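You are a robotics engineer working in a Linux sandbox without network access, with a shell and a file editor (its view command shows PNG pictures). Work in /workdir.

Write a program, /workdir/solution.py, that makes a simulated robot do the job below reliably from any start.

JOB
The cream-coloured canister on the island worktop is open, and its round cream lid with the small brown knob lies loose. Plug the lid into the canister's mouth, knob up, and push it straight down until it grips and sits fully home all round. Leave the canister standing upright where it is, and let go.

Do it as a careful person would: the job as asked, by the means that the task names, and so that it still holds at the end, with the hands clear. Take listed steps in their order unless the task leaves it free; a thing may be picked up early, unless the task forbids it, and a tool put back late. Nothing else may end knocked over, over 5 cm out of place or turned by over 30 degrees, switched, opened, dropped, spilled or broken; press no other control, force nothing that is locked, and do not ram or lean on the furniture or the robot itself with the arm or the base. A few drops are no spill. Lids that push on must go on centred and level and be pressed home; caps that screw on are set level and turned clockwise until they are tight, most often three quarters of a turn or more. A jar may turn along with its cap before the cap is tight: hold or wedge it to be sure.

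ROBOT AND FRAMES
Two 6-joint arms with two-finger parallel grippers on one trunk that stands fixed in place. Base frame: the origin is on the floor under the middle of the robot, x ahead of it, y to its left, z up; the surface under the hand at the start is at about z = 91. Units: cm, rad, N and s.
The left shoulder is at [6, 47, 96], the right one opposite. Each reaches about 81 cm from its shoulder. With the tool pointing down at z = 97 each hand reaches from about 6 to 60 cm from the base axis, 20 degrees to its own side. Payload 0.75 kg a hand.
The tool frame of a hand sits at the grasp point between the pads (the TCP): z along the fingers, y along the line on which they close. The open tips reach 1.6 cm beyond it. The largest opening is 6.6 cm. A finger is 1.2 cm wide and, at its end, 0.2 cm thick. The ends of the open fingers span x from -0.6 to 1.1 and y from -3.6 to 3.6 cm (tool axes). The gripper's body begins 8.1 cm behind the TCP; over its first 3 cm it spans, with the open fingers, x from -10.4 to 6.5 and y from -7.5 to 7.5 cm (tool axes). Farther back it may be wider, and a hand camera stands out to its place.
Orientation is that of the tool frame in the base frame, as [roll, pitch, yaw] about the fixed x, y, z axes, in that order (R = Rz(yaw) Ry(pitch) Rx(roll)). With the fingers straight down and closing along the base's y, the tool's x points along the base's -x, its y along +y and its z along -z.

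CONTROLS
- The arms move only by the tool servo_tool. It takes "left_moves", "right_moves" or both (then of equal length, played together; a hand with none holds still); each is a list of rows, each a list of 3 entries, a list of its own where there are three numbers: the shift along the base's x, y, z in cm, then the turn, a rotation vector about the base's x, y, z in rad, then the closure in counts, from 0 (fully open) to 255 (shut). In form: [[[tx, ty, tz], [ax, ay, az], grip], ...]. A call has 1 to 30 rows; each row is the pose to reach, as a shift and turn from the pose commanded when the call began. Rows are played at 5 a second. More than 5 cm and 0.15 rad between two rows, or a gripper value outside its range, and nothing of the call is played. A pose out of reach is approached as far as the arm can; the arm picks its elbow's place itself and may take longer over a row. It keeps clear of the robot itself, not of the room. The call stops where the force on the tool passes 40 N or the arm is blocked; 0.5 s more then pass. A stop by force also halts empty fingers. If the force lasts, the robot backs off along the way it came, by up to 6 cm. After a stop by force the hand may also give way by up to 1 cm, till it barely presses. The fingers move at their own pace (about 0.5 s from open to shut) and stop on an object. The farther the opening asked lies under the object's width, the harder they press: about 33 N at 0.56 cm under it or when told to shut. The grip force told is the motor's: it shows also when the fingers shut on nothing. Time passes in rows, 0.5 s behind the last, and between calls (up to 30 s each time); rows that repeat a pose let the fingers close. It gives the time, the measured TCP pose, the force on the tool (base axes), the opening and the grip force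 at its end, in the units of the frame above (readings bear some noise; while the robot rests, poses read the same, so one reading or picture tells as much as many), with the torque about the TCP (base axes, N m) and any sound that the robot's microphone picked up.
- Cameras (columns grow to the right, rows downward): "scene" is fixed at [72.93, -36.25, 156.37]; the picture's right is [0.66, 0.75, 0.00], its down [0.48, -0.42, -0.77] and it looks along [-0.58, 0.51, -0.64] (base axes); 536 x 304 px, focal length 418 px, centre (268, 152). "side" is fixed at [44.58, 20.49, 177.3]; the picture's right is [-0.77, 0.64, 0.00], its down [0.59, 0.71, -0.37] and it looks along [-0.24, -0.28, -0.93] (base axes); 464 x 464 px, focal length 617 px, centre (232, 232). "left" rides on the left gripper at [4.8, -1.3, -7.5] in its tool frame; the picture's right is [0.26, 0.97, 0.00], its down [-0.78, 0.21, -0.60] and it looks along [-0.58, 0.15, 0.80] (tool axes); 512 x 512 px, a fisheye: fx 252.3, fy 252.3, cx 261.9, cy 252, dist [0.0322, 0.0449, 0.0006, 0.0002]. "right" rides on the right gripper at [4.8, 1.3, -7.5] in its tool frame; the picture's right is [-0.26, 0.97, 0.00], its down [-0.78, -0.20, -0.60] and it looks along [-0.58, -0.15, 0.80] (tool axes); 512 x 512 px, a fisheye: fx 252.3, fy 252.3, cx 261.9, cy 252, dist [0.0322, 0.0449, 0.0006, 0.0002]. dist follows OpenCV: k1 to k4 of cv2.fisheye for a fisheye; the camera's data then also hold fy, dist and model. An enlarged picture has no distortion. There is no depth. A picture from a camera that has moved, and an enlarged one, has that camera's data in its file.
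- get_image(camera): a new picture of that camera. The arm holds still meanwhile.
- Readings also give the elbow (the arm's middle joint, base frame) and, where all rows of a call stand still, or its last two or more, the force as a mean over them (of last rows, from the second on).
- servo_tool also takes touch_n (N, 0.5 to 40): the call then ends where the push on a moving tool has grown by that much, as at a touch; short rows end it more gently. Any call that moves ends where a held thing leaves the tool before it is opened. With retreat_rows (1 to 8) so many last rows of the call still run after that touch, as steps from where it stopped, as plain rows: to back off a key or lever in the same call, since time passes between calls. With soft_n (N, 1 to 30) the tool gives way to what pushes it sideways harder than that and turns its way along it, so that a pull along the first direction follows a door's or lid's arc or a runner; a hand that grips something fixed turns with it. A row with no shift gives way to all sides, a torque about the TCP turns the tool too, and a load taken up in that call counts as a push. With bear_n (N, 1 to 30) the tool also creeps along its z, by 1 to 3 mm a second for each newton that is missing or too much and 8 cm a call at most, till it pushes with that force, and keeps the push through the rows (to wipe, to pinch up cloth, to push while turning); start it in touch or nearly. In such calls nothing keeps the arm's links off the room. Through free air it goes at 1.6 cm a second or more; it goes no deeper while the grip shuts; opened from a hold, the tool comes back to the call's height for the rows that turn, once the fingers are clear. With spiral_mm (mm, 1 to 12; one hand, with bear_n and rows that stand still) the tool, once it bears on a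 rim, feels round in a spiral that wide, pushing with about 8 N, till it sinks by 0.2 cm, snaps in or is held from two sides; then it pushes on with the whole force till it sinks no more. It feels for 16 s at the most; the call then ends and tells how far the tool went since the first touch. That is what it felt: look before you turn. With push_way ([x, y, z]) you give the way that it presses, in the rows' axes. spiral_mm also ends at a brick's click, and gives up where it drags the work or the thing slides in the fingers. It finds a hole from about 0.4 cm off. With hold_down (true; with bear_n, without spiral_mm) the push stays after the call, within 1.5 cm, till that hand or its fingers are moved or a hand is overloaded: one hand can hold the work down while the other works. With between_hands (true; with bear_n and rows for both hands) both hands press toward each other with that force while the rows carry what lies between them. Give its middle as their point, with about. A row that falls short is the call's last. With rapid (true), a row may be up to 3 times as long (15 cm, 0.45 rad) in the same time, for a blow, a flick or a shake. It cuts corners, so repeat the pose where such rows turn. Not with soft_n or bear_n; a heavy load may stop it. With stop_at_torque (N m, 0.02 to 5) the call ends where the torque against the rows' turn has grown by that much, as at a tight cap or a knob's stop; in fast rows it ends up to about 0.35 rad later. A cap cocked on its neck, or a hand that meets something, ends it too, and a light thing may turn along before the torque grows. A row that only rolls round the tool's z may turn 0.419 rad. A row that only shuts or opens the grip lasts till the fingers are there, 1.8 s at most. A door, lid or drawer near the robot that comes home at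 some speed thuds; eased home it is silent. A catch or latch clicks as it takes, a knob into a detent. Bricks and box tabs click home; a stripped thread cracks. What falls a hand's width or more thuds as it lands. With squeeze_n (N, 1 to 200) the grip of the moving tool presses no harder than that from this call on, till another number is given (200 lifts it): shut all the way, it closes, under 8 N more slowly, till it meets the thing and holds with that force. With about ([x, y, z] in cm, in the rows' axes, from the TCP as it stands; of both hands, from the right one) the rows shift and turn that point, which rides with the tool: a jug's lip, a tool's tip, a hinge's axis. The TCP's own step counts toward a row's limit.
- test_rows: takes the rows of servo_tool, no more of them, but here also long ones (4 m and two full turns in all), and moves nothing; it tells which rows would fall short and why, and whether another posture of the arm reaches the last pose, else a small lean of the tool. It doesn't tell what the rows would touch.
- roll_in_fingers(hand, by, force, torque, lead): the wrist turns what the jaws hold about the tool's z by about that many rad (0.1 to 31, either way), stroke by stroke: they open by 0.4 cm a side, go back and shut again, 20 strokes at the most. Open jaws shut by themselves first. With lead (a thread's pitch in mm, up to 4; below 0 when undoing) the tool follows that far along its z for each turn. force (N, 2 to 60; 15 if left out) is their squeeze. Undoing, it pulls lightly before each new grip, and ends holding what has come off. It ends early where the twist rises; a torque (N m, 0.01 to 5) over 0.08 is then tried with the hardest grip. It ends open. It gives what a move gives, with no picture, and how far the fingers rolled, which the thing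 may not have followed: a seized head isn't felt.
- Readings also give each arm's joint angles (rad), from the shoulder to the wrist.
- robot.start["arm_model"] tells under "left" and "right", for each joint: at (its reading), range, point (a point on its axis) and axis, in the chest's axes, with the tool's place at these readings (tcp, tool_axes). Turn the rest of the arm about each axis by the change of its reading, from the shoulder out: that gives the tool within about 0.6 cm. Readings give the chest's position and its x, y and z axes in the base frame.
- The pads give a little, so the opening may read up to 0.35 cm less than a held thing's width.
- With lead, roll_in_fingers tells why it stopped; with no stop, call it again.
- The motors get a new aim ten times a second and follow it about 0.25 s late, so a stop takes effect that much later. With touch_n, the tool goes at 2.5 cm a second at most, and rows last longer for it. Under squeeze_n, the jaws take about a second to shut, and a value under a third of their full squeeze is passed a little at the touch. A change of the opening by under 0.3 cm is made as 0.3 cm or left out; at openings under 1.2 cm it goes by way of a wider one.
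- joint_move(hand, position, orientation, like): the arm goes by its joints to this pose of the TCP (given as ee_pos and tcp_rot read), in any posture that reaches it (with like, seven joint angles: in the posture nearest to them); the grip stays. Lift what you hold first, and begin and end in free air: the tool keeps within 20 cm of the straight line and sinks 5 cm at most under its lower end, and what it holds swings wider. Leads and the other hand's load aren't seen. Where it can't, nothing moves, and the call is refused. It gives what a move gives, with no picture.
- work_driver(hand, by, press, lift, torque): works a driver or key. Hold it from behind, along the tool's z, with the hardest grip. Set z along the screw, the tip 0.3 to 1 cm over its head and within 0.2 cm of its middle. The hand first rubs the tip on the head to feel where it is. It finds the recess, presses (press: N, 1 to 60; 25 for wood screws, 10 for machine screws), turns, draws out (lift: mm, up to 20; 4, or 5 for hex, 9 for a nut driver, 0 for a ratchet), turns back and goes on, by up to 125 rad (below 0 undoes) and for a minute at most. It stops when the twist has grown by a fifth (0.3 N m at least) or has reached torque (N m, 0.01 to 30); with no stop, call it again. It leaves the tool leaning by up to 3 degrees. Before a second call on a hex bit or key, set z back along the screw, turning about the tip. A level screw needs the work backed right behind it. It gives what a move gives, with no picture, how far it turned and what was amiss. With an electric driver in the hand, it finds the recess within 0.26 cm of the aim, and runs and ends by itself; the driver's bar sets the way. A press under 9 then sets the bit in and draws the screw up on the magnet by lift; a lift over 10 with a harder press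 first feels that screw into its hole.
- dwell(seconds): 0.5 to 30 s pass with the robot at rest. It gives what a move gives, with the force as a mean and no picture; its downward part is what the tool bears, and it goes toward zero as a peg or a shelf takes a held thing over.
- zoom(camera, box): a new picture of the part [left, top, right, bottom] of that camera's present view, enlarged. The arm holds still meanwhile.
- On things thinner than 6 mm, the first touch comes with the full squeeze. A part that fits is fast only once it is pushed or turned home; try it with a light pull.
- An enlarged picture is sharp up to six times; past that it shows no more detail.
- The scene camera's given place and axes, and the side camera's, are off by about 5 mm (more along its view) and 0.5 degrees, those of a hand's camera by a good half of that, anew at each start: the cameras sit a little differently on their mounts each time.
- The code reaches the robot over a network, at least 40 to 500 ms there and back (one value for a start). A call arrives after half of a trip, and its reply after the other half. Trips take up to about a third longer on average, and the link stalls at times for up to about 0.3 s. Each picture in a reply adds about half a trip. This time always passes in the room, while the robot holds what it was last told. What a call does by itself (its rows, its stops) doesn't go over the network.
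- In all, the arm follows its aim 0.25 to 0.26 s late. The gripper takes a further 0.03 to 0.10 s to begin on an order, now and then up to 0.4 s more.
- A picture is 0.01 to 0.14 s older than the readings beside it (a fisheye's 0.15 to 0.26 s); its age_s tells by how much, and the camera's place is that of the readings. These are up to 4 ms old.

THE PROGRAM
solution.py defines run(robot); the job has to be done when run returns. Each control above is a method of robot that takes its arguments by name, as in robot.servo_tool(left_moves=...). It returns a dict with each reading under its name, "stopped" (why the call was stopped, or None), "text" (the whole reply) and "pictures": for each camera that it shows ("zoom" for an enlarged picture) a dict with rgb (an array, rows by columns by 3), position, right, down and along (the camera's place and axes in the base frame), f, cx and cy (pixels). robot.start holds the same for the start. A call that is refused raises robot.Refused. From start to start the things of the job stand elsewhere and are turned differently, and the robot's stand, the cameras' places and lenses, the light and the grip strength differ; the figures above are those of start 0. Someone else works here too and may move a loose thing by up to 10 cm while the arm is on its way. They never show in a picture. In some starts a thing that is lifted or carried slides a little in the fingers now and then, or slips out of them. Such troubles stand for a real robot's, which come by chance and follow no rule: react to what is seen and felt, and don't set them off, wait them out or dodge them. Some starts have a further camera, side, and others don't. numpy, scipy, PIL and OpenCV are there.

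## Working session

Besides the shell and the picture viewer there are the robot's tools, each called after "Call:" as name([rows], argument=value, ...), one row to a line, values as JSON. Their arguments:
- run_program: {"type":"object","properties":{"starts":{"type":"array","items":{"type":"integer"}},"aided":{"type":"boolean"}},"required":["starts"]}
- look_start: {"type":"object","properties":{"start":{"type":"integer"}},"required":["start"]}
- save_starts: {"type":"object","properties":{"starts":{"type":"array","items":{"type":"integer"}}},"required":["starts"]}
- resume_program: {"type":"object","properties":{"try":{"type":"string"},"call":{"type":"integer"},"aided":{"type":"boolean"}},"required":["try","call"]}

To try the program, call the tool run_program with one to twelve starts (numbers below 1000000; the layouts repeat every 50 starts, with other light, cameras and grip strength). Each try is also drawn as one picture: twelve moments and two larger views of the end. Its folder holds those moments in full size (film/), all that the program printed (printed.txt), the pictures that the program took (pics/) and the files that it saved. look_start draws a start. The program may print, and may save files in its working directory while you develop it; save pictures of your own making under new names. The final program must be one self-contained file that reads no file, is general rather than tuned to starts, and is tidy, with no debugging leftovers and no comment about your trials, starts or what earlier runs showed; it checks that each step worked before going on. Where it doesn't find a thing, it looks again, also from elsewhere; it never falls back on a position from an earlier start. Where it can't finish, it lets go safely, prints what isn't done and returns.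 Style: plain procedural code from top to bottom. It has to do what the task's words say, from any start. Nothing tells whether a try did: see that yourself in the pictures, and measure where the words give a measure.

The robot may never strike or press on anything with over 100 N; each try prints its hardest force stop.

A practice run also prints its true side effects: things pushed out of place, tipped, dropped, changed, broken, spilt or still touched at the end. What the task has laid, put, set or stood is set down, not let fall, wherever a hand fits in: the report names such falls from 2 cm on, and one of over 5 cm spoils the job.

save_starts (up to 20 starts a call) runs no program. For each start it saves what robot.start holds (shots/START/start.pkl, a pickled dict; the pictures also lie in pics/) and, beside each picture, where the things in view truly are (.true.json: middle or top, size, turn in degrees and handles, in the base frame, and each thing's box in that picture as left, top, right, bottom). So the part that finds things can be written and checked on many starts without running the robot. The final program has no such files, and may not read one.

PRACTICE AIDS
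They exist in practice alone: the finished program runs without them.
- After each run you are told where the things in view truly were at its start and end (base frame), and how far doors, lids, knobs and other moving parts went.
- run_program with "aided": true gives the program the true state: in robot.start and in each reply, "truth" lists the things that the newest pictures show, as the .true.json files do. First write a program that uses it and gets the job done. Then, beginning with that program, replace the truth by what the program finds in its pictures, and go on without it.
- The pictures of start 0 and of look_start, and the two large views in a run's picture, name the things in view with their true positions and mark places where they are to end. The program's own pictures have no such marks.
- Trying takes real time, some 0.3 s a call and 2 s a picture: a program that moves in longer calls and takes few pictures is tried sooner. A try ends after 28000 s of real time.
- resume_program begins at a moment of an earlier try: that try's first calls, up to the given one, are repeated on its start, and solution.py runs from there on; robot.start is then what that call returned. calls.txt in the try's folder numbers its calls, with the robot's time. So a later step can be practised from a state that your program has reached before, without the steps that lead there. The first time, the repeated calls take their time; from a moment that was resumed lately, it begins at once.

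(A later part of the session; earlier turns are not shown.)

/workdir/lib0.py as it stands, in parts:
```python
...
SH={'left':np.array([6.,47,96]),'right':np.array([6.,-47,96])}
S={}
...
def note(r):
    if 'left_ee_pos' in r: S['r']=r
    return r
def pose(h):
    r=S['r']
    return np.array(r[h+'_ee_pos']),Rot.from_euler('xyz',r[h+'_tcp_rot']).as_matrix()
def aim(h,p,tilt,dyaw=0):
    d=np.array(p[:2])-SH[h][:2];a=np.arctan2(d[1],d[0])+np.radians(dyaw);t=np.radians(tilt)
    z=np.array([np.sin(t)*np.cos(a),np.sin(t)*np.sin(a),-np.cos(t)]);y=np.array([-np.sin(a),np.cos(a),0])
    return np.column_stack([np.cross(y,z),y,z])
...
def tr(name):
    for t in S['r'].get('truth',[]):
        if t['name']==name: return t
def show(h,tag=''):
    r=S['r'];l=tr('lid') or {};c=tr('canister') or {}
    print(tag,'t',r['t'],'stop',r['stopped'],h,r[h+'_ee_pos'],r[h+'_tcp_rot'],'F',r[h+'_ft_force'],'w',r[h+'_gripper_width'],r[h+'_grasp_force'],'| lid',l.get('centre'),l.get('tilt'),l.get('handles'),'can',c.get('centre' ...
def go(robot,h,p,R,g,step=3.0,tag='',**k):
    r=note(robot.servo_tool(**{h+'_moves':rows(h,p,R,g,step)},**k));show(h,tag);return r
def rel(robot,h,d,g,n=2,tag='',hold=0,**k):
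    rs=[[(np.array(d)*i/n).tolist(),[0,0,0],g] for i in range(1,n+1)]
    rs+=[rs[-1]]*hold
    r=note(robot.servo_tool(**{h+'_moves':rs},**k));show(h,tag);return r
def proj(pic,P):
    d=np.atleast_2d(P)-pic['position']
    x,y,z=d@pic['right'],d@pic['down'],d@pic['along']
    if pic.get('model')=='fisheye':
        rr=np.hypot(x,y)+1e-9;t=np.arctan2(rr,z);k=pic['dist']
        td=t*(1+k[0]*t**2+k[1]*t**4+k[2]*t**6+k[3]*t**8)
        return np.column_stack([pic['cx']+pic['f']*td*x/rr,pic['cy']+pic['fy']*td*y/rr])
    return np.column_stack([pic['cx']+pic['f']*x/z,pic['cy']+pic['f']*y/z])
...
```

```bash
cd /workdir; cat > mont.py <<'E'
import cv2,glob,sys,numpy as np
def mont(fs,out,cols=3,size=512):
    ims=[]
    for f in fs:
        im=cv2.imread(f) if isinstance(f,str) else f
        s=size/max(im.shape[:2]);im=cv2.resize(im,None,fx=s,fy=s,interpolation=cv2.INTER_AREA if s<1 else cv2.INTER_CUBIC)
        c=np.zeros((size,size,3),np.uint8);c[:im.shape[0],:im.shape[1]]=im[:size,:size]
        if isinstance(f,str): cv2.putText(c,f.split('/')[-1][:-4],(3,15),0,0.5,(0,0,255),1)
        ims.append(c)
    while len(ims)%cols: ims.append(np.zeros_like(ims[0]))
    cv2.imwrite(out,np.vstack([np.hstack(ims[i:i+cols]) for i in range(0,len(ims),cols)]))
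if __name__=='__main__':
    d=sorted(glob.glob('runs/%03d_*'%int(sys.argv[1])))[0]
    fs=[f for f in sorted(glob.glob(d+'/pics/*.png')) if not f.split('/')[-1].startswith('000')]
    if len(sys.argv)>2 and sys.argv[2]!='all': fs=[fs[int(i)] for i in sys.argv[2].split(',')]
    print([f.split('/')[-1] for f in fs])
    mont(fs,'my/m.png',int(sys.argv[3]) if len(sys.argv)>3 else 3,int(sys.argv[4]) if len(sys.argv)>4 else 512)
E
python3 mont.py 5 all 4 450; cat runs/005_start0/calls.txt | cut -c1-200
```

```text
['003_left.png', '007_left.png', '008_zoom.png', '009_zoom.png', '013_left.png', '014_zoom.png', '015_zoom.png']
1 2.8 s servo_tool
2 3.9 s servo_tool
3 4.1 s get_image
4 5.4 s servo_tool
5 6.7 s servo_tool
6 6.9 s get_image
7 7.2 s zoom
8 7.5 s zoom
9 9.3 s servo_tool
10 10.4 s servo_tool
11 10.6 s get_image
12 11.0 s zoom
13 11.2 s zoom
```

View /workdir/my/m.png

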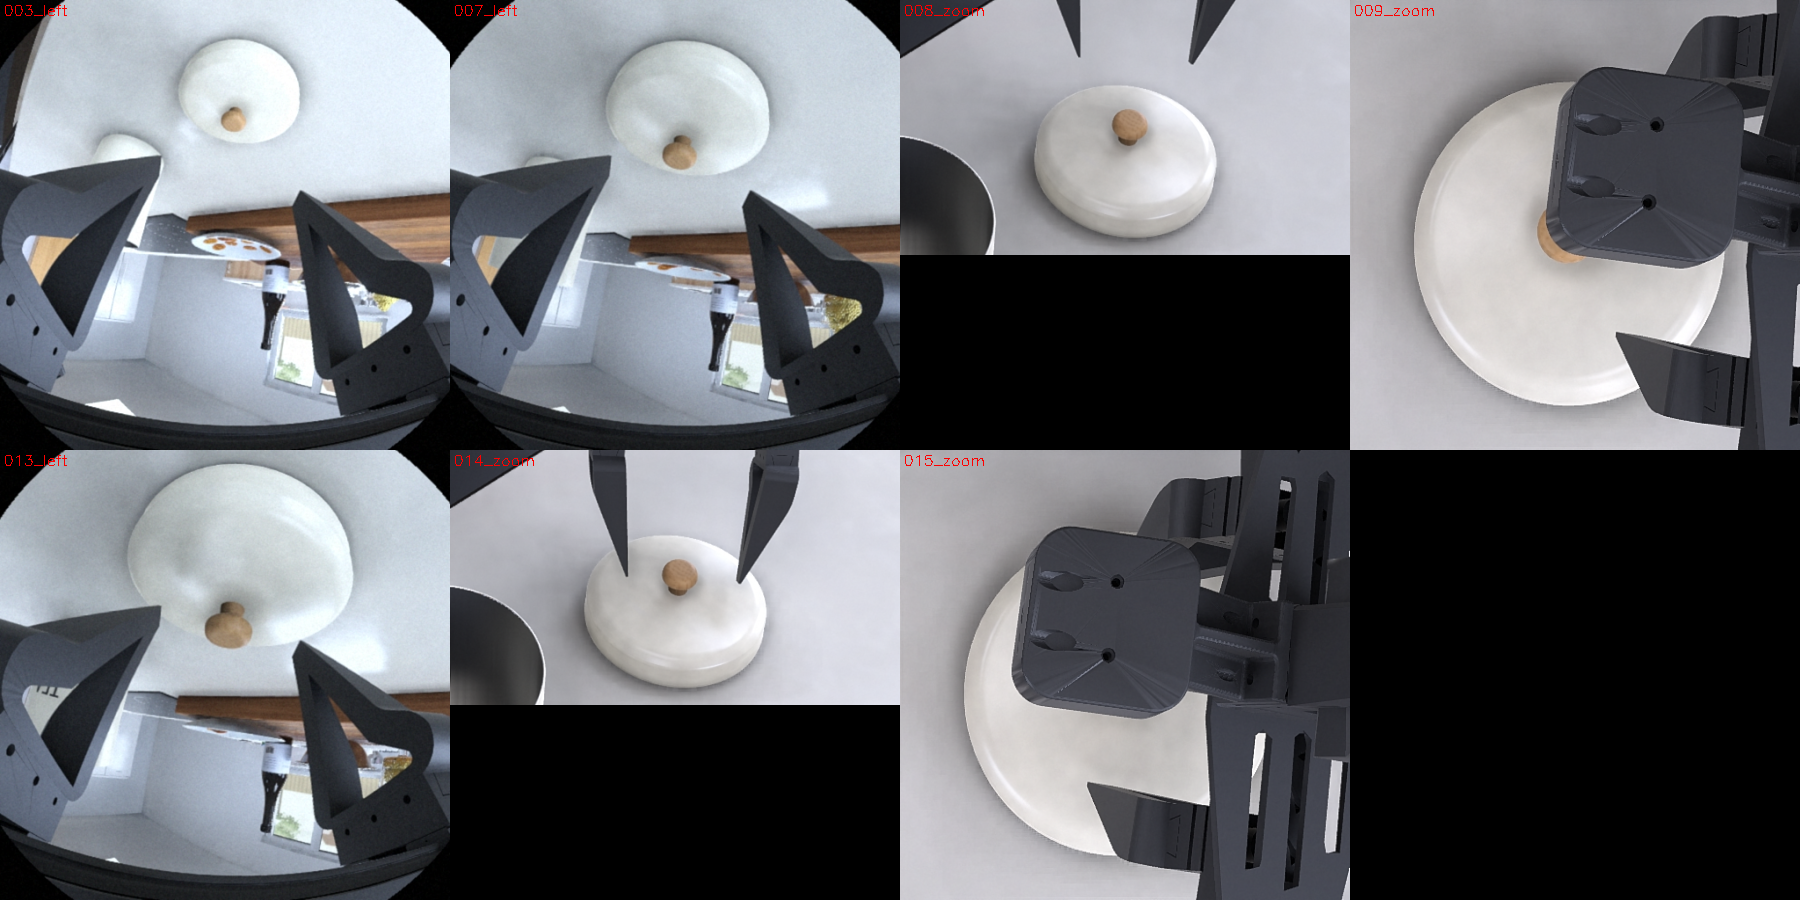

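```bash
cd /workdir; cat > exp1.py <<'E'
def run(robot):
    S['r']=robot.start
    h='left'
    rel(robot,h,[0,0,-0.6],0,tag='down')
    robot.get_image(camera='left')
    rel(robot,h,[0,0,0],255,n=1,tag='grip')
    robot.get_image(camera='left')
    rel(robot,h,[0,0,15],255,n=6,tag='lift')
    robot.get_image(camera='left')
    p,R=pose(h)
    tgt=p-[0,0,2]
    q=np.array([28,-6,109.]);a=np.arctan2(tgt[1]-q[1],tgt[0]-q[0])
    # right hand looks at the lid from the side
    z=np.array([np.sin(.95)*np.cos(a),np.sin(.95)*np.sin(a),-np.cos(.95)]);y=np.array([-np.sin(a),np.cos(a),0])
    Rr=np.column_stack([np.cross(y,z),y,z])
    go(robot,'right',[31,-2,107],Rr,0)
    r=robot.get_image(camera='right');pic=r['pictures']['right']
    u=proj(pic,tgt)[0]
    robot.zoom(camera='right',box=[int(u[0]-90),int(u[1]-90),int(u[0]+90),int(u[1]+90)])
    rel(robot,'right',[0,0,-7],0,n=4)
    r=robot.get_image(camera='right');pic=r['pictures']['right']
    u=proj(pic,tgt)[0]
    robot.zoom(camera='right',box=[int(u[0]-90),int(u[1]-90),int(u[0]+90),int(u[1]+90)])
    for d in [[0,0,-.3]]*6+[[0,0,.3]]*6+[[.2,-.2,0]]*5+[[-.2,.2,0]]*5+[[.2,.2,0]]*5+[[-.2,-.2,0]]*5:
        r=note(robot.servo_tool(left_moves=[[d,[0,0,0],255]]))
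        print(d,r['left_ee_pos'],r['left_joint angles'],r['left_ft_force'])
E
cat lib0.py exp1.py > solution.py
```

```text
(no output)
```

Call:
resume_program(try="runs/005_start0", call=10, aided=true)

```text
start 0: the program ran to its end; ended at 51 s after 44 calls; force stops 0; side effects: canister/cap is still touched; picture: runs/006_start0/film.png
truly, at the start (base frame, cm): canister middle [41.3, -8.8, 97.7], turned -125.0 degrees; lid middle [40.0, 12.0, 93.2], turned 180.0 degrees; candied orange slice middle [65.0, -6.1, 97.1], turned 80.0 degrees; candied orange slice middle [66.0, -10.3, 96.3], turned -53.0 degrees; candied orange slice middle [70.0, -14.4, 96.1], turned -92.0 degrees; candied orange slice middle [70.0, -8.5, 95.6], turned -118.0 degrees
truly, at the end (base frame, cm): canister middle [41.3, -8.8, 97.7], turned -125.0 degrees; lid middle [40.3, 11.8, 106.5], turned 180.0 degrees; candied orange slice middle [65.0, -6.1, 97.1], turned 80.0 degrees; candied orange slice middle [66.0, -10.3, 96.3], turned -53.0 degrees; candied orange slice middle [70.0, -8.5, 95.6], turned -118.0 degrees; candied orange slice middle [70.0, -14.4, 96.1], turned -92.0 degrees; white plate middle [73.1, -8.7, 96.4], turned 180.0 degrees; candied orange slice middle [73.5, -10.6, 95.6], turned -26.0 degrees; kitchen scale tare button middle [58.9, 49.0, 92.9], slid to -0.0 (shut 0.0, open 0.2)
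truly, parts that move: kitchen scale tare button slides from 0 (shut) to 2 (open) mm: -0 at the start, -0 to -0 on the way, -0 at the end
09, 11.88, 108.14] [0.801, 0.066, 0.0, 1.531, -0.002, 0.96, -0.005] [-1.6, 0.9, -10.9]
[0, 0, 0.3] [40.11, 11.88, 108.35] [0.801, 0.066, 0.0, 1.524, -0.002, 0.967, -0.005] [-2.7, 2.5, -10.0]
[0, 0, 0.3] [40.13, 11.86, 108.73] [0.801, 0.065, 0.0, 1.511, -0.002, 0.977, -0.005] [-2.6, 2.9, -10.4]
[0, 0, 0.3] [40.13, 11.89, 109.05] [0.801, 0.065, 0.0, 1.501, -0.002, 0.988, -0.005] [-3.5, 2.3, -10.9]
[0.2, -0.2, 0] [40.18, 11.77, 109.48] [0.801, 0.065, 0.0, 1.491, -0.002, 0.991, -0.005] [-5.8, 6.4, -9.4]
[0.2, -0.2, 0] [40.32, 11.64, 110.13] [0.801, 0.065, 0.0, 1.473, -0.002, 0.997, -0.005] [-8.9, 10.8, -10.3]
[0.2, -0.2, 0] [40.4, 11.59, 110.39] [0.801, 0.065, 0.0, 1.466, -0.002, 0.997, -0.005] [-10.6, 12.1, -10.6]
[0.2, -0.2, 0] [40.57, 11.38, 110.46] [0.801, 0.073, 0.0, 1.454, -0.002, 0.998, -0.005] [-11.4, 13.2, -10.9]
[0.2, -0.2, 0] [40.82, 11.14, 110.48] [0.801, 0.084, 0.0, 1.44, -0.002, 1.002, -0.005] [-12.3, 12.5, -10.4]
[-0.2, 0.2, 0] [40.83, 11.13, 110.49] [0.801, 0.086, 0.0, 1.44, -0.002, 1.002, -0.005] [-1.3, 1.1, 0.1]
[-0.2, 0.2, 0] [40.78, 11.2, 110.24] [0.801, 0.086, 0.0, 1.445, -0.002, 1.002, -0.005] [7.9, -8.3, 7.2]
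[-0.2, 0.2, 0] [40.62, 11.32, 109.72] [0.801, 0.086, 0.0, 1.459, -0.002, 1.0, -0.005] [10.0, -12.5, 7.1]
[-0.2, 0.2, 0] [40.52, 11.44, 109.24] [0.801, 0.084, 0.0, 1.471, -0.002, 0.997, -0.005] [13.9, -15.6, 7.0]
[-0.2, 0.2, 0] [40.32, 11.64, 109.35] [0.801, 0.075, 0.0, 1.482, -0.002, 0.997, -0.005] [13.6, -15.2, 5.7]
[0.2, 0.2, 0] [40.4, 11.84, 109.25] [0.796, 0.073, 0.0, 1.485, 0.0, 0.995, -0.01] [11.8, -14.4, 5.8]
[0.2, 0.2, 0] [40.58, 12.03, 109.23] [0.789, 0.072, 0.0, 1.487, 0.003, 0.995, -0.019] [11.5, -12.7, 4.8]
[0.2, 0.2, 0] [40.82, 12.27, 109.25] [0.78, 0.072, 0.0, 1.487, 0.01, 0.995, -0.03] [13.2, -13.8, 5.3]
[0.2, 0.2, 0] [41.01, 12.53, 109.27] [0.771, 0.072, 0.0, 1.487, 0.016, 0.995, -0.04] [11.7, -12.3, 4.3]
[0.2, 0.2, 0] [41.26, 12.73, 109.27] [0.764, 0.07, 0.0, 1.489, 0.023, 0.993, -0.051] [9.9, -10.6, 3.8]
[-0.2, -0.2, 0] [41.14, 12.65, 109.27] [0.766, 0.07, 0.0, 1.489, 0.023, 0.993, -0.047] [9.2, -8.0, 2.1]
[-0.2, -0.2, 0] [40.92, 12.42, 109.29] [0.775, 0.07, 0.0, 1.489, 0.016, 0.993, -0.037] [13.2, -11.1, 4.6]
[-0.2, -0.2, 0] [40.76, 12.26, 109.29] [0.782, 0.07, 0.0, 1.489, 0.01, 0.993, -0.028] [10.1, -8.6, 1.3]
[-0.2, -0.2, 0] [40.5, 12.04, 109.31] [0.791, 0.07, 0.0, 1.489, 0.005, 0.993, -0.017] [7.9, -7.2, 0.2]
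[-0.2, -0.2, 0] [40.29, 11.82, 109.3] [0.799, 0.068, 0.0, 1.489, 0.0, 0.993, -0.009] [4.9, -3.6, -2.2]
```

```bash
cd /workdir; head -16 runs/006_start0/printed.txt; python3 mont.py 6 all 4 450
```

```text
down t 11.5 stop None left [39.96, 12.07, 96.2] [3.138, 0.63, 2.341] F [1.8, -0.8, 7.8] w 6.59 0.0 | lid [40.0, 12.0, 93.2] 0 [[40.0, 12.0, 94.9]] can [41.3, -8.8, 97.7] 0 
grip t 13.1 stop None left [39.89, 12.06, 96.01] [3.137, 0.627, 2.332] F [1.3, -0.5, 4.8] w 2.0 32.7 | lid [40.1, 12.0, 93.2] 0 [[40.1, 12.0, 94.9]] can [41.3, -8.8, 97.7] 0 
lift t 15.3 stop None left [40.17, 11.81, 108.74] [3.137, 0.579, 2.333] F [1.5, -0.6, -8.5] w 2.0 33.3 | lid [40.2, 11.8, 105.9] 2 [[40.2, 11.8, 107.7]] can [41.3, -8.8, 97.7] 0 
 t 19.1 stop None right [30.96, -2.28, 107.22] [3.124, 0.949, -2.183] F [2.4, 3.5, 6.1] w 6.59 0.1 | lid [40.2, 11.8, 106.3] 2 [[40.2, 11.8, 108.0]] can [41.3, -8.8, 97.7] 0 
 t 21.2 stop None right [30.89, -2.23, 100.6] [3.124, 0.958, -2.18] F [-0.9, 2.1, 5.7] w 6.59 0.1 | lid [40.2, 11.8, 106.4] 2 [[40.3, 11.8, 108.1]] can [41.3, -8.8, 97.7] 0 
[0, 0, -0.3] [40.23, 11.77, 109.26] [0.801, 0.07, 0.0, 1.491, -0.002, 0.993, -0.005] [7.9, -8.0, 3.0]
[0, 0, -0.3] [40.29, 11.73, 109.07] [0.801, 0.068, 0.0, 1.497, -0.002, 0.981, -0.005] [12.4, -12.6, 6.8]
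[0, 0, -0.3] [40.26, 11.75, 108.7] [0.801, 0.068, 0.0, 1.511, -0.002, 0.969, -0.005] [13.3, -12.3, 5.6]
[0, 0, -0.3] [40.23, 11.8, 108.29] [0.801, 0.068, 0.0, 1.525, -0.002, 0.958, -0.005] [13.3, -12.8, 5.6]
[0, 0, -0.3] [40.24, 11.77, 108.08] [0.801, 0.068, 0.0, 1.534, -0.002, 0.946, -0.005] [11.7, -12.8, 7.2]
[0, 0, -0.3] [40.24, 11.74, 107.91] [0.801, 0.066, 0.0, 1.539, -0.002, 0.939, -0.005] [12.7, -11.9, 6.6]
[0, 0, 0.3] [40.2, 11.78, 107.88] [0.801, 0.066, 0.0, 1.541, -0.002, 0.941, -0.005] [4.6, -3.0, -4.3]
[0, 0, 0.3] [40.13, 11.88, 107.83] [0.801, 0.066, 0.0, 1.539, -0.002, 0.949, -0.005] [-1.8, 2.5, -9.3]
[0, 0, 0.3] [40.09, 11.88, 108.14] [0.801, 0.066, 0.0, 1.531, -0.002, 0.96, -0.005] [-1.6, 0.9, -10.9]
[0, 0, 0.3] [40.11, 11.88, 108.35] [0.801, 0.066, 0.0, 1.524, -0.002, 0.967, -0.005] [-2.7, 2.5, -10.0]
[0, 0, 0.3] [40.13, 11.86, 108.73] [0.801, 0.065, 0.0, 1.511, -0.002, 0.977, -0.005] [-2.6, 2.9, -10.4]
['015_left.png', '017_left.png', '019_left.png', '022_right.png', '023_zoom.png', '026_right.png', '027_zoom.png']
```

View /workdir/my/m.png

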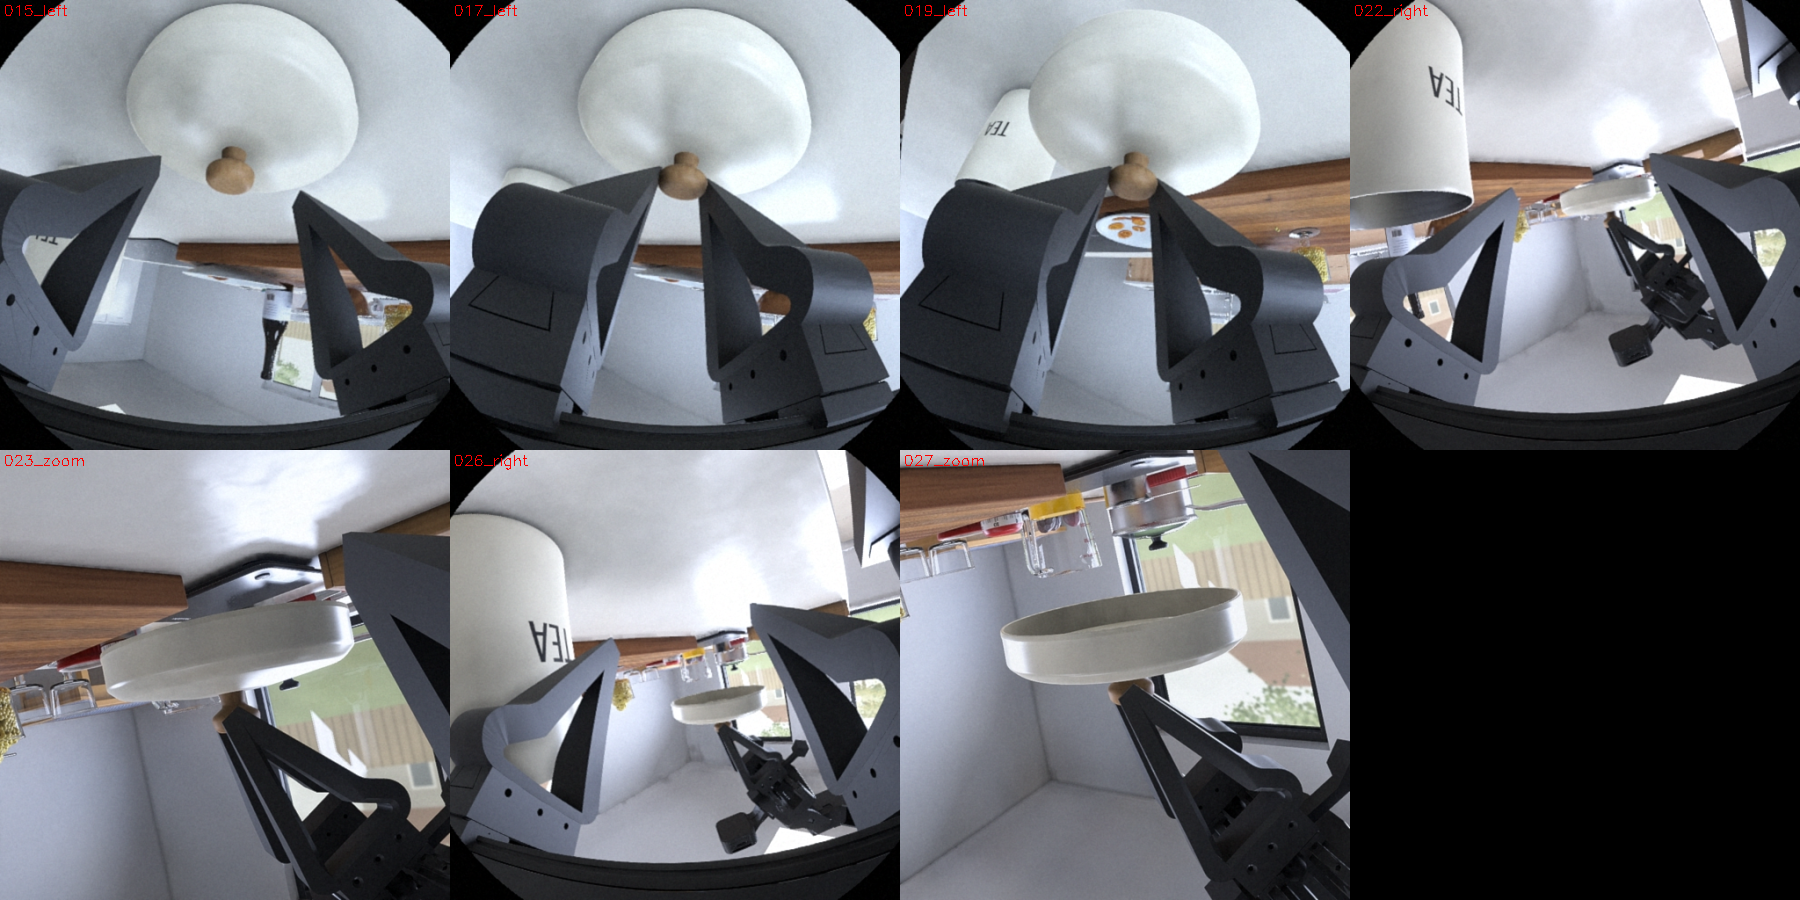

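```bash
cd /workdir; cat > exp1.py <<'E'
def run(robot):
    S['r']=robot.start
    h='left'
    def look(half=60):
        r=note(robot.get_image(camera='right'));pic=r['pictures']['right']
        p,R=pose(h);tgt=p+R[:,2]*2-[0,0,1]
        u=proj(pic,tgt)[0]
        robot.zoom(camera='right',box=[int(u[0]-half),int(u[1]-half),int(u[0]+half),int(u[1]+half)])
        print(tr('lid'))
    rel(robot,'right',[0,0,3],0,n=4)
    look(65)
    p,R=pose(h)
    # swing the lid's underside toward the right camera
    r=note(robot.servo_tool(left_moves=[[[0,0,k*.3],(np.array([0.83,-0.55,0])*-0.06*k).tolist(),255] for k in range(1,11)]));show(h)
    rel(robot,'right',[0,0,-3],0,n=4)
    look(65)
E
cat lib0.py exp1.py > solution.py; sed -n 1,14p runs/006_start0/calls.txt;  sed -n 14,24p runs/006_start0/calls.txt
```

```text
1 2.8 s servo_tool
2 3.9 s servo_tool
3 4.1 s get_image
4 5.4 s servo_tool
5 6.7 s servo_tool
6 6.9 s get_image
7 7.2 s zoom
8 7.5 s zoom
9 9.3 s servo_tool
10 10.4 s servo_tool
11 11.5 s servo_tool
12 11.7 s get_image
13 13.1 s servo_tool
14 13.3 s get_image
14 13.3 s get_image
15 15.3 s servo_tool
16 15.5 s get_image
17 19.1 s servo_tool
18 19.3 s get_image
19 19.6 s zoom
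20 21.2 s servo_tool
21 21.4 s get_image
22 21.8 s zoom
23 22.8 s servo_tool
24 23.7 s servo_tool
```

Call:
resume_program(try="runs/006_start0", call=20, aided=true)

```text
start 0: the program ran to its end; ended at 28 s after 7 calls; force stops 0; side effects: canister/cap is still touched; picture: runs/007_start0/film.png
truly, at the start (base frame, cm): canister middle [41.3, -8.8, 97.7], turned -125.0 degrees; lid middle [40.0, 12.0, 93.2], turned 180.0 degrees; candied orange slice middle [65.0, -6.1, 97.1], turned 80.0 degrees; candied orange slice middle [66.0, -10.3, 96.3], turned -53.0 degrees; candied orange slice middle [70.0, -14.4, 96.1], turned -92.0 degrees; candied orange slice middle [70.0, -8.5, 95.6], turned -118.0 degrees
truly, at the end (base frame, cm): canister middle [41.3, -8.8, 97.7], turned -125.0 degrees; lid middle [39.9, 10.3, 110.1], turned 177.0 degrees; candied orange slice middle [65.0, -6.1, 97.1], turned 80.0 degrees; white plate middle [73.1, -8.7, 96.4], turned 180.0 degrees
truly, parts that move: kitchen scale tare button slides from 0 (shut) to 2 (open) mm: -0 at the start, -0 to -0 on the way, -0 at the end
 t 22.7 stop None right [30.8, -2.31, 101.09] [3.136, 0.911, -2.167] F [1.1, -0.7, -9.8] w 6.59 0.0 | lid [40.3, 11.9, 106.3] 5 [[40.3, 11.8, 108.1]] can [41.3, -8.8, 97.7] 0 
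{'name': 'lid', 'centre': [40.3, 11.9, 106.3], 'size': [11.2, 11.2, 4.4], 'yaw': 179.0, 'tilt': 5, 'foot_top_z': [103.5, 109.1], 'handles': [[40.3, 11.8, 108.1]]}
 t 26.2 stop None left [40.57, 11.6, 112.31] [-2.423, 0.592, 2.779] F [14.7, -11.0, 4.8] w 2.0 33.0 | lid [39.9, 10.3, 110.1] 29 [[40.4, 11.0, 111.6]] can [41.3, -8.8, 97.7] 0 
 t 27.7 stop None right [30.85, -2.21, 100.64] [3.128, 0.958, -2.173] F [0.1, 2.6, 7.0] w 6.59 0.0 | lid [39.9, 10.3, 110.1] 30 [[40.4, 11.0, 111.7]] can [41.3, -8.8, 97.7] 0 
{'name': 'lid', 'centre': [39.9, 10.3, 110.1], 'size': [11.2, 11.2, 4.4], 'yaw': 177.0, 'tilt': 30, 'foot_top_z': [104.4, 115.9], 'handles': [[40.4, 11.0, 111.7]]}
```

```bash
cd /workdir; python3 mont.py 7 1,3 2 800
```

```text
['029_zoom.png', '034_zoom.png']
```

View /workdir/my/m.png

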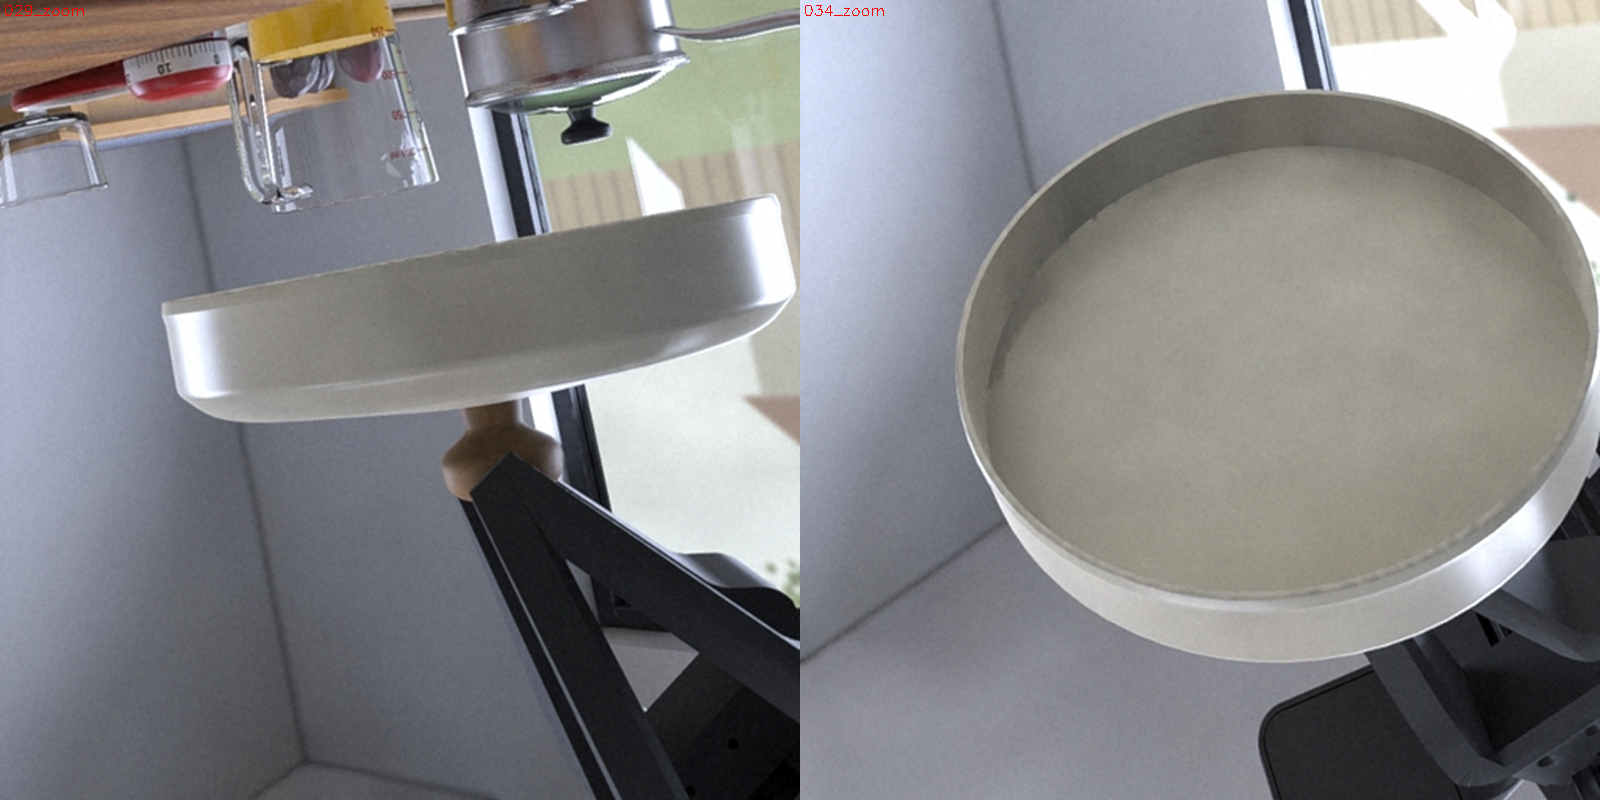

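```bash
cd /workdir; cat >> lib0.py <<'E'
J6=[0,1,3,4,5,6]
def fk(M,q):
    R=np.eye(3);t=np.zeros(3);ax=[];pt=[]
    for j,a in zip(J6,q):
        w=np.array(M['axis'][j]);w=w/np.linalg.norm(w);c=np.array(M['point'][j])
        ax.append(R@w);pt.append(R@c+t)
        Q=Rot.from_rotvec(w*(a-M['at'][j])).as_matrix()
        t=t+R@(c-Q@c);R=R@Q
    p=R@np.array(M['tcp'])+t
    J=np.array([np.r_[np.cross(w,p-c),w] for w,c in zip(ax,pt)]).T
    return p+[0,0,96],Rot.from_matrix(R@np.array(M['tool_axes']).T).as_matrix(),J
def ik(M,p,R,q):
    q=np.array(q,float)
    for _ in range(40):
        p1,R1,J=fk(M,q)
        e=np.r_[p-p1,Rot.from_matrix(R@R1.T).as_rotvec()]
        W=np.array([1,1,1,20,20,20])
        A=J*W[:,None]
        dq=np.linalg.solve(A.T@A+0.05*np.eye(6),A.T@(e*W))
        q+=dq*min(1,0.3/(np.abs(dq).max()+1e-9))
        if np.abs(dq).max()<1e-5: break
    return q
def jq(h): return np.array(S['r'][h+'_joint angles'])[J6]
CMD={}
def cgo(robot,h,p,R,g,step=3.0,n=None,hold=0,tag=None,**k):
    p0,R0=CMD[h]
    d=np.array(p)-p0;w=Rot.from_matrix(R@R0.T).as_rotvec()
    if n is None: n=int(np.clip(np.ceil(max(np.linalg.norm(d)/step,np.linalg.norm(w)/0.1)),1,30))
    rs=[[(d*i/n).tolist(),(w*i/n).tolist(),g] for i in range(1,n+1)]
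    rs+=[rs[-1]]*hold
    r=note(robot.servo_tool(**{h+'_moves':rs},**k))
    CMD[h]=(np.array(p,float),R)
    if r['stopped']: CMD[h]=pose(h)
    if tag is not None: show(h,tag)
    return r
E
cat > exp1.py <<'E'
def run(robot):
    S['r']=robot.start
    for h in SH: CMD[h]=pose(h)
    rng=np.random.default_rng(0)
    h='right'
    p0=np.array([50,-15,112.]);R=aim(h,p0,40)
    log=[]
    def rec(tag):
        r=S['r'];log.append(dict(tag=tag,t=r['t'],cmd=CMD[h],pose=pose(h),q=jq(h),F=r[h+'_ft_force'],T=r[h+'_wrist_torque'],stopped=r['stopped']))
    rec('start')
    cgo(robot,h,[36,-30,116],aim(h,p0,25),0);rec('go')
    cgo(robot,h,p0,R,0);rec('go')
    for i in range(4):
        note(robot.dwell(seconds=2));rec('dwell')
    p=p0.copy()
    for i in range(40):
        s=[2,0.5,0.2][i%3]
        p=p+rng.normal(size=3)*s;p=p0+np.clip(p-p0,-2.5,2.5)
        cgo(robot,h,p,R,0,step=1);rec('rand')
        if i%5==0: note(robot.dwell(seconds=3));rec('dwell')
    pickle.dump((robot.start['arm_model'],log),open('log.pkl','wb'))
E
cat lib0.py exp1.py > solution.py
```

```text
(no output)
```

Call:
run_program(starts=[5])

```text
start 5: the program ran to its end; ended at 78 s after 54 calls; force stops 0; side effects: none; picture: runs/008_start5/film.png
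truly, at the start (base frame, cm): canister middle [42.0, -27.1, 97.7], turned 93.0 degrees; wooden tray middle [49.8, 74.5, 94.1], turned -90.0 degrees; lid middle [50.0, 7.0, 93.2], turned 180.0 degrees
truly, at the end (base frame, cm): canister middle [42.0, -27.1, 97.7], turned 93.0 degrees; lid middle [50.0, 7.0, 93.2], turned 180.0 degrees; candied orange slice middle [75.0, -11.1, 97.1], turned 80.0 degrees; candied orange slice middle [76.0, -15.3, 96.3], turned -53.0 degrees; candied orange slice middle [80.0, -13.5, 95.6], turned -118.0 degrees; candied orange slice middle [80.0, -19.4, 96.1], turned -92.0 degrees; candied orange slice middle [81.9, -9.8, 95.6], turned 175.0 degrees; white plate middle [83.1, -13.7, 96.4], turned 180.0 degrees; candied orange slice middle [83.5, -15.6, 95.6], turned -26.0 degrees; candied orange slice middle [84.8, -20.5, 96.2], turned -161.0 degrees; wooden tray middle [49.8, 74.5, 94.1], turned -90.0 degrees; candied orange slice middle [86.8, -7.6, 96.3], turned 110.0 degrees; candied orange slice middle [87.8, -12.6, 95.6], turned 41.0 degrees
```

```bash
cd /workdir; cat > an1.py <<'E'
import sys,glob
from lib0 import *
np.set_printoptions(precision=2,suppress=True,linewidth=200)
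M,log=pickle.load(open(glob.glob('runs/%03d_*/log.pkl'%int(sys.argv[1]))[0],'rb'));M=M['right']
for l in log:
    p,R,J=fk(M,l['q'])
    qm=ik(M,*l['pose'],l['q']);qc=ik(M,*l['cmd'],l['q'])
    J=J.copy();J[:3]/=100
    tau=J.T@np.r_[l['F'],l['T']]
    print(l['tag'][:2],'%5.1f'%l['t'],'perr',l['pose'][0]-l['cmd'][0],'q',np.round(qm*1000).astype(int),'e',np.round((qc-qm)*1000).astype(int),'tau',tau)
print(p-l['pose'][0])
E
ls runs; python3 an1.py 8
```

```text
004_start0
005_start0
006_start0
007_start0
008_start5
st   0.0 perr [0. 0. 0.] q [ 855  -11 1272   -1 1891  855] e [0 0 0 0 0 0] tau [-0.32 -0.2   0.07 -0.16  0.15 -0.  ]
go   2.2 perr [ 0.05  0.17 -0.2 ] q [ 477 -273 1589   73 1418 -147] e [  2 -17  15 -10 -20  -1] tau [-0.22 -0.56 -4.38 -0.03 -2.59  0.02]
go   4.1 perr [-0.41 -0.32 -0.39] q [ 624  186 1294   15  978  -11] e [  5  12 -23 -15  -3  10] tau [-0.31  1.75  5.25 -0.06  3.57  0.04]
dw   6.7 perr [-0.3  -0.21 -0.34] q [ 625  189 1290   13  975  -11] e [  4   8 -19 -13   0  10] tau [-0.77  1.36  4.71 -0.19  3.29  0.02]
dw   9.3 perr [-0.28 -0.17 -0.3 ] q [ 625  190 1288   13  976  -10] e [  3   7 -17 -13   0  10] tau [-0.54  0.59  3.21 -0.16  2.41 -0.  ]
dw  11.8 perr [-0.28 -0.14 -0.28] q [ 626  191 1286   12  977  -10] e [  3   7 -15 -12  -1   9] tau [-0.73 -0.03  2.42 -0.21  2.   -0.01]
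dw  14.4 perr [-0.27 -0.11 -0.27] q [ 626  191 1287   12  974   -9] e [  2   7 -16 -12   2   8] tau [-0.16  0.6   2.62 -0.03  1.9  -0.01]
ra  15.3 perr [-0.36  0.11 -0.38] q [ 623  198 1238   15 1013  -12] e [ -3   7 -21  -9   8   1] tau [ 0.92  1.89  5.72  0.16  3.61 -0.05]
dw  18.9 perr [-0.3   0.1  -0.33] q [ 622  200 1233   16 1016  -13] e [ -2   5 -16  -9   6   2] tau [0.46 1.06 4.03 0.09 2.64 0.01]
ra  19.7 perr [-0.22  0.14 -0.54] q [ 616  202 1231   21 1021  -20] e [ -2   1 -15 -10   5   2] tau [ 0.55  0.89  2.91  0.09  1.77 -0.  ]
ra  20.4 perr [-0.36  0.   -0.37] q [ 615  205 1225   23 1021  -22] e [  0   9 -22 -12   6   4] tau [ 0.49  2.22  5.74  0.01  3.53 -0.04]
ra  21.6 perr [ 0.52  0.19 -1.62] q [ 617  143 1340   20  993  -19] e [  8 -32   1 -17   0  14] tau [-0.68 -0.3  -4.92 -0.14 -3.4  -0.01]
ra  22.4 perr [ 0.44  0.25 -1.51] q [ 626  124 1382   13  970  -10] e [  6 -32   5 -15  -5  13] tau [-0.57 -0.53 -4.85 -0.09 -3.17  0.02]
ra  23.1 perr [ 0.37  0.33 -1.54] q [ 626  121 1389   12  967  -10] e [  3 -32   3 -13  -4   9] tau [ 0.05 -0.75 -5.38  0.   -3.47 -0.03]
dw  26.7 perr [ 0.34  0.3  -1.54] q [ 626  118 1394   11  961   -7] e [  3 -29  -2 -11   1   7] tau [ 0.2   0.5  -3.42  0.08 -2.51  0.01]
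ra  27.9 perr [-0.   -0.33 -0.28] q [ 648  151 1327   -5  972   17] e [ 11   5 -14 -19   4  18] tau [-0.22  2.1   5.69  0.    3.33  0.01]
ra  28.6 perr [-0.07 -0.18 -0.31] q [ 635  166 1302    6  982    2] e [  7   4 -13 -16   4  13] tau [ 0.56  2.05  5.74  0.07  3.46 -0.04]
ra  29.4 perr [-0.14 -0.16 -0.32] q [ 634  171 1299    7  983    1] e [  6   4 -13 -16   1  11] tau [ 0.62  1.89  5.29  0.11  3.36 -0.01]
ra  30.4 perr [ 0.52  0.21 -1.45] q [ 639  140 1354    3  980    6] e [  8 -32   7 -17  -5  15] tau [-0.33 -0.73 -5.18 -0.02 -3.47  0.02]
ra  31.1 perr [ 0.47  0.28 -1.5 ] q [ 639  138 1361    3  976    6] e [  6 -33   6 -15  -4  13] tau [-0.31 -0.82 -5.33 -0.11 -3.45 -0.02]
dw  34.7 perr [ 0.44  0.26 -1.5 ] q [ 639  137 1362    3  976    6] e [  6 -32   5 -15  -4  13] tau [ 0.01 -0.26 -4.07 -0.01 -2.75 -0.02]
ra  35.5 perr [ 0.32  0.21 -1.56] q [ 639  137 1362    3  976    6] e [  5 -27  -3 -14  -1  12] tau [ 0.23  0.63 -2.55 -0.02 -2.06 -0.03]
ra  36.4 perr [ 0.3   0.26 -1.82] q [ 636  137 1316    5 1028    4] e [  4 -28  -8 -14  -1   8] tau [ 0.7   4.07  3.15  0.15  0.67 -0.03]
ra  37.2 perr [ 0.14  0.18 -1.55] q [ 613  137 1309   22 1030  -23] e [  3 -20 -13 -12   1   7] tau [-0.01  3.4   3.57 -0.1   1.25 -0.01]
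ra  38.0 perr [ 0.01  0.08 -0.9 ] q [ 611  136 1294   26 1032  -26] e [  4  -8 -12 -16   3  10] tau [0.51 2.81 4.74 0.08 2.4  0.02]
ra  39.1 perr [-0.08 -0.29 -0.27] q [ 674  167 1236  -24 1047   46] e [  9   8 -18 -16   5  14] tau [-0.72  2.35  5.91 -0.09  3.61  0.04]
dw  42.7 perr [-0.02 -0.19 -0.25] q [ 676  171 1229  -27 1049   49] e [  7   4 -11 -13   3  11] tau [-0.75  1.24  4.66 -0.12  3.07  0.03]
ra  43.7 perr [-0.09 -0.17 -0.23] q [ 676  212 1171  -27 1066   49] e [  5   5 -13 -11   3   9] tau [-0.66  2.3   5.95 -0.13  3.79 -0.01]
ra  44.4 perr [ 0.08 -0.08 -0.22] q [ 678  213 1171  -26 1066   50] e [  7  -2  -2 -15   0  12] tau [-0.27 -2.16 -2.7  -0.04 -1.26  0.03]
ra  45.4 perr [ 0.3   0.09 -0.82] q [ 705  213 1186  -43 1064   77] e [  9 -16   2 -19  -2  17] tau [-0.08 -1.99 -4.44 -0.12 -2.6  -0.01]
ra  46.2 perr [ 0.14  0.45 -1.05] q [ 697  213 1202  -35 1053   67] e [  0 -23   7 -16  -6  10] tau [ 0.87 -1.33 -4.46  0.13 -2.86 -0.02]
ra  47.0 perr [ 0.27  0.57 -1.4 ] q [ 694  212 1204  -33 1053   64] e [  0 -28   2 -16   3   9] tau [ 0.34  0.1  -3.44  0.02 -3.01 -0.02]
dw  50.5 perr [ 0.25  0.52 -1.39] q [ 693  210 1206  -32 1053   64] e [  1 -26   0 -16   3  10] tau [ 0.53  0.19 -2.84  0.08 -2.51 -0.02]
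ra  51.3 perr [ 0.35  0.12 -1.14] q [ 700  209 1217  -36 1042   69] e [ 11 -21   0 -25  -1  24] tau [-0.56 -1.58 -4.85 -0.21 -3.07 -0.01]
ra  52.0 perr [-0.21  0.   -0.38] q [ 698  212 1184  -36 1054   68] e [  3   6 -19 -18   9  13] tau [ 0.5   2.19  5.92  0.17  3.77 -0.  ]
ra  52.8 perr [ 0.24  0.   -0.52] q [ 698  212 1184  -35 1054   68] e [ 10  -6  -7 -23   9  21] tau [-0.51 -1.1  -2.36 -0.14 -1.64 -0.  ]
ra  54.0 perr [-0.24 -0.02 -0.27] q [ 652  230 1148   -1 1071   15] e [  3   7 -17 -18   5  13] tau [ 0.35  2.91  6.5   0.04  4.05 -0.01]
ra  54.8 perr [ 0.31  0.24 -1.21] q [ 652  231 1171   -1 1065   15] e [  7 -22   1 -21  -1  17] tau [ 0.19 -1.28 -4.77  0.06 -3.19  0.  ]
dw  58.3 perr [ 0.29  0.21 -1.26] q [ 651  229 1175   -1 1063   15] e [  7 -21  -3 -21   1  17] tau [-0.83 -1.1  -3.78 -0.27 -2.48 -0.01]
ra  59.1 perr [ 0.22 -0.09 -1.1 ] q [ 654  230 1170   -3 1066   16] e [ 12 -11 -13 -25   3  24] tau [-0.49  2.87  4.35 -0.05  2.23  0.04]
ra  60.2 perr [ 0.36  0.14 -1.57] q [ 660  179 1325   -6  972   25] e [ 10 -28  -1 -26  -2  24] tau [ 0.    0.14 -4.71  0.06 -3.41  0.05]
ra  61.0 perr [ 0.45  0.18 -1.82] q [ 673  178 1325  -16  975   39] e [ 11 -30  -6 -26   4  26] tau [-0.46  3.31  0.68 -0.06 -0.87  0.01]
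ra  61.8 perr [ 0.14  0.28 -1.78] q [ 672  176 1314  -16  987   39] e [  4 -24 -13 -21   5  17] tau [ 0.54  3.45  3.2   0.13  0.95 -0.03]
ra  62.8 perr [-0.04 -0.27 -0.32] q [ 701  181 1297  -37  979   72] e [ 12   2  -9 -29  -4  29] tau [-0.61  1.6   5.49 -0.05  3.81  0.03]
dw  66.3 perr [-0.02 -0.2  -0.22] q [ 703  182 1294  -41  979   76] e [ 10   1  -5 -25  -3  25] tau [-0.67  1.08  4.2  -0.14  2.96  0.  ]
ra  67.1 perr [ 0.03 -0.17 -0.37] q [ 703  184 1279  -40  989   75] e [ 10   1 -11 -25   4  25] tau [-0.48  1.65  5.08 -0.06  3.1  -0.03]
ra  67.8 perr [ 0.01 -0.03 -0.08] q [ 704  184 1280  -41  987   76] e [  7  -2   2 -23  -4  22] tau [-0.51 -1.66 -0.67 -0.16  0.3  -0.02]
ra  68.8 perr [-0.1  -0.17 -0.42] q [ 705  188 1219  -39 1043   74] e [  9   7 -22 -24  11  21] tau [-0.71  1.91  5.6  -0.09  3.56  0.01]
ra  69.6 perr [-0.05  0.23 -0.6 ] q [ 701  186 1222  -36 1043   70] e [  2  -3 -14 -19  13  14] tau [ 0.36 -1.17 -1.91  0.03 -1.24 -0.04]
ra  70.3 perr [ 0.03  0.28 -0.65] q [ 699  188 1218  -35 1048   68] e [  2  -9  -6 -19   7  13] tau [ 0.28  0.73  0.06  0.05 -0.44  0.01]
dw  73.9 perr [ 0.04  0.24 -0.67] q [ 698  187 1220  -34 1047   67] e [  3  -8  -8 -19   8  14] tau [ 0.69  0.03 -0.16  0.19 -0.31  0.02]
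ra  74.9 perr [ 0.04 -0.07  0.06] q [ 705  188 1238  -40 1020   77] e [  9   1   1 -24   0  21] tau [-0.8  -3.45 -3.61 -0.28 -1.31 -0.01]
ra  75.7 perr [-0.01 -0.02 -0.08] q [ 705  189 1237  -40 1020   77] e [  7   1  -4 -22   3  19] tau [ 0.07 -2.21 -1.86 -0.03 -0.44 -0.01]
ra  76.5 perr [-0.22  0.09 -0.41] q [ 705  188 1238  -40 1024   75] e [  2   4 -17 -19   9  14] tau [ 0.51  2.11  5.61  0.15  3.41 -0.02]
ra  77.5 perr [-0.27 -0.05 -0.5 ] q [ 685  235 1148  -26 1066   53] e [  3  10 -30 -18  15  13] tau [ 0.74  2.88  6.53  0.22  4.06 -0.02]
[-0.02  0.05 -0.03]
```

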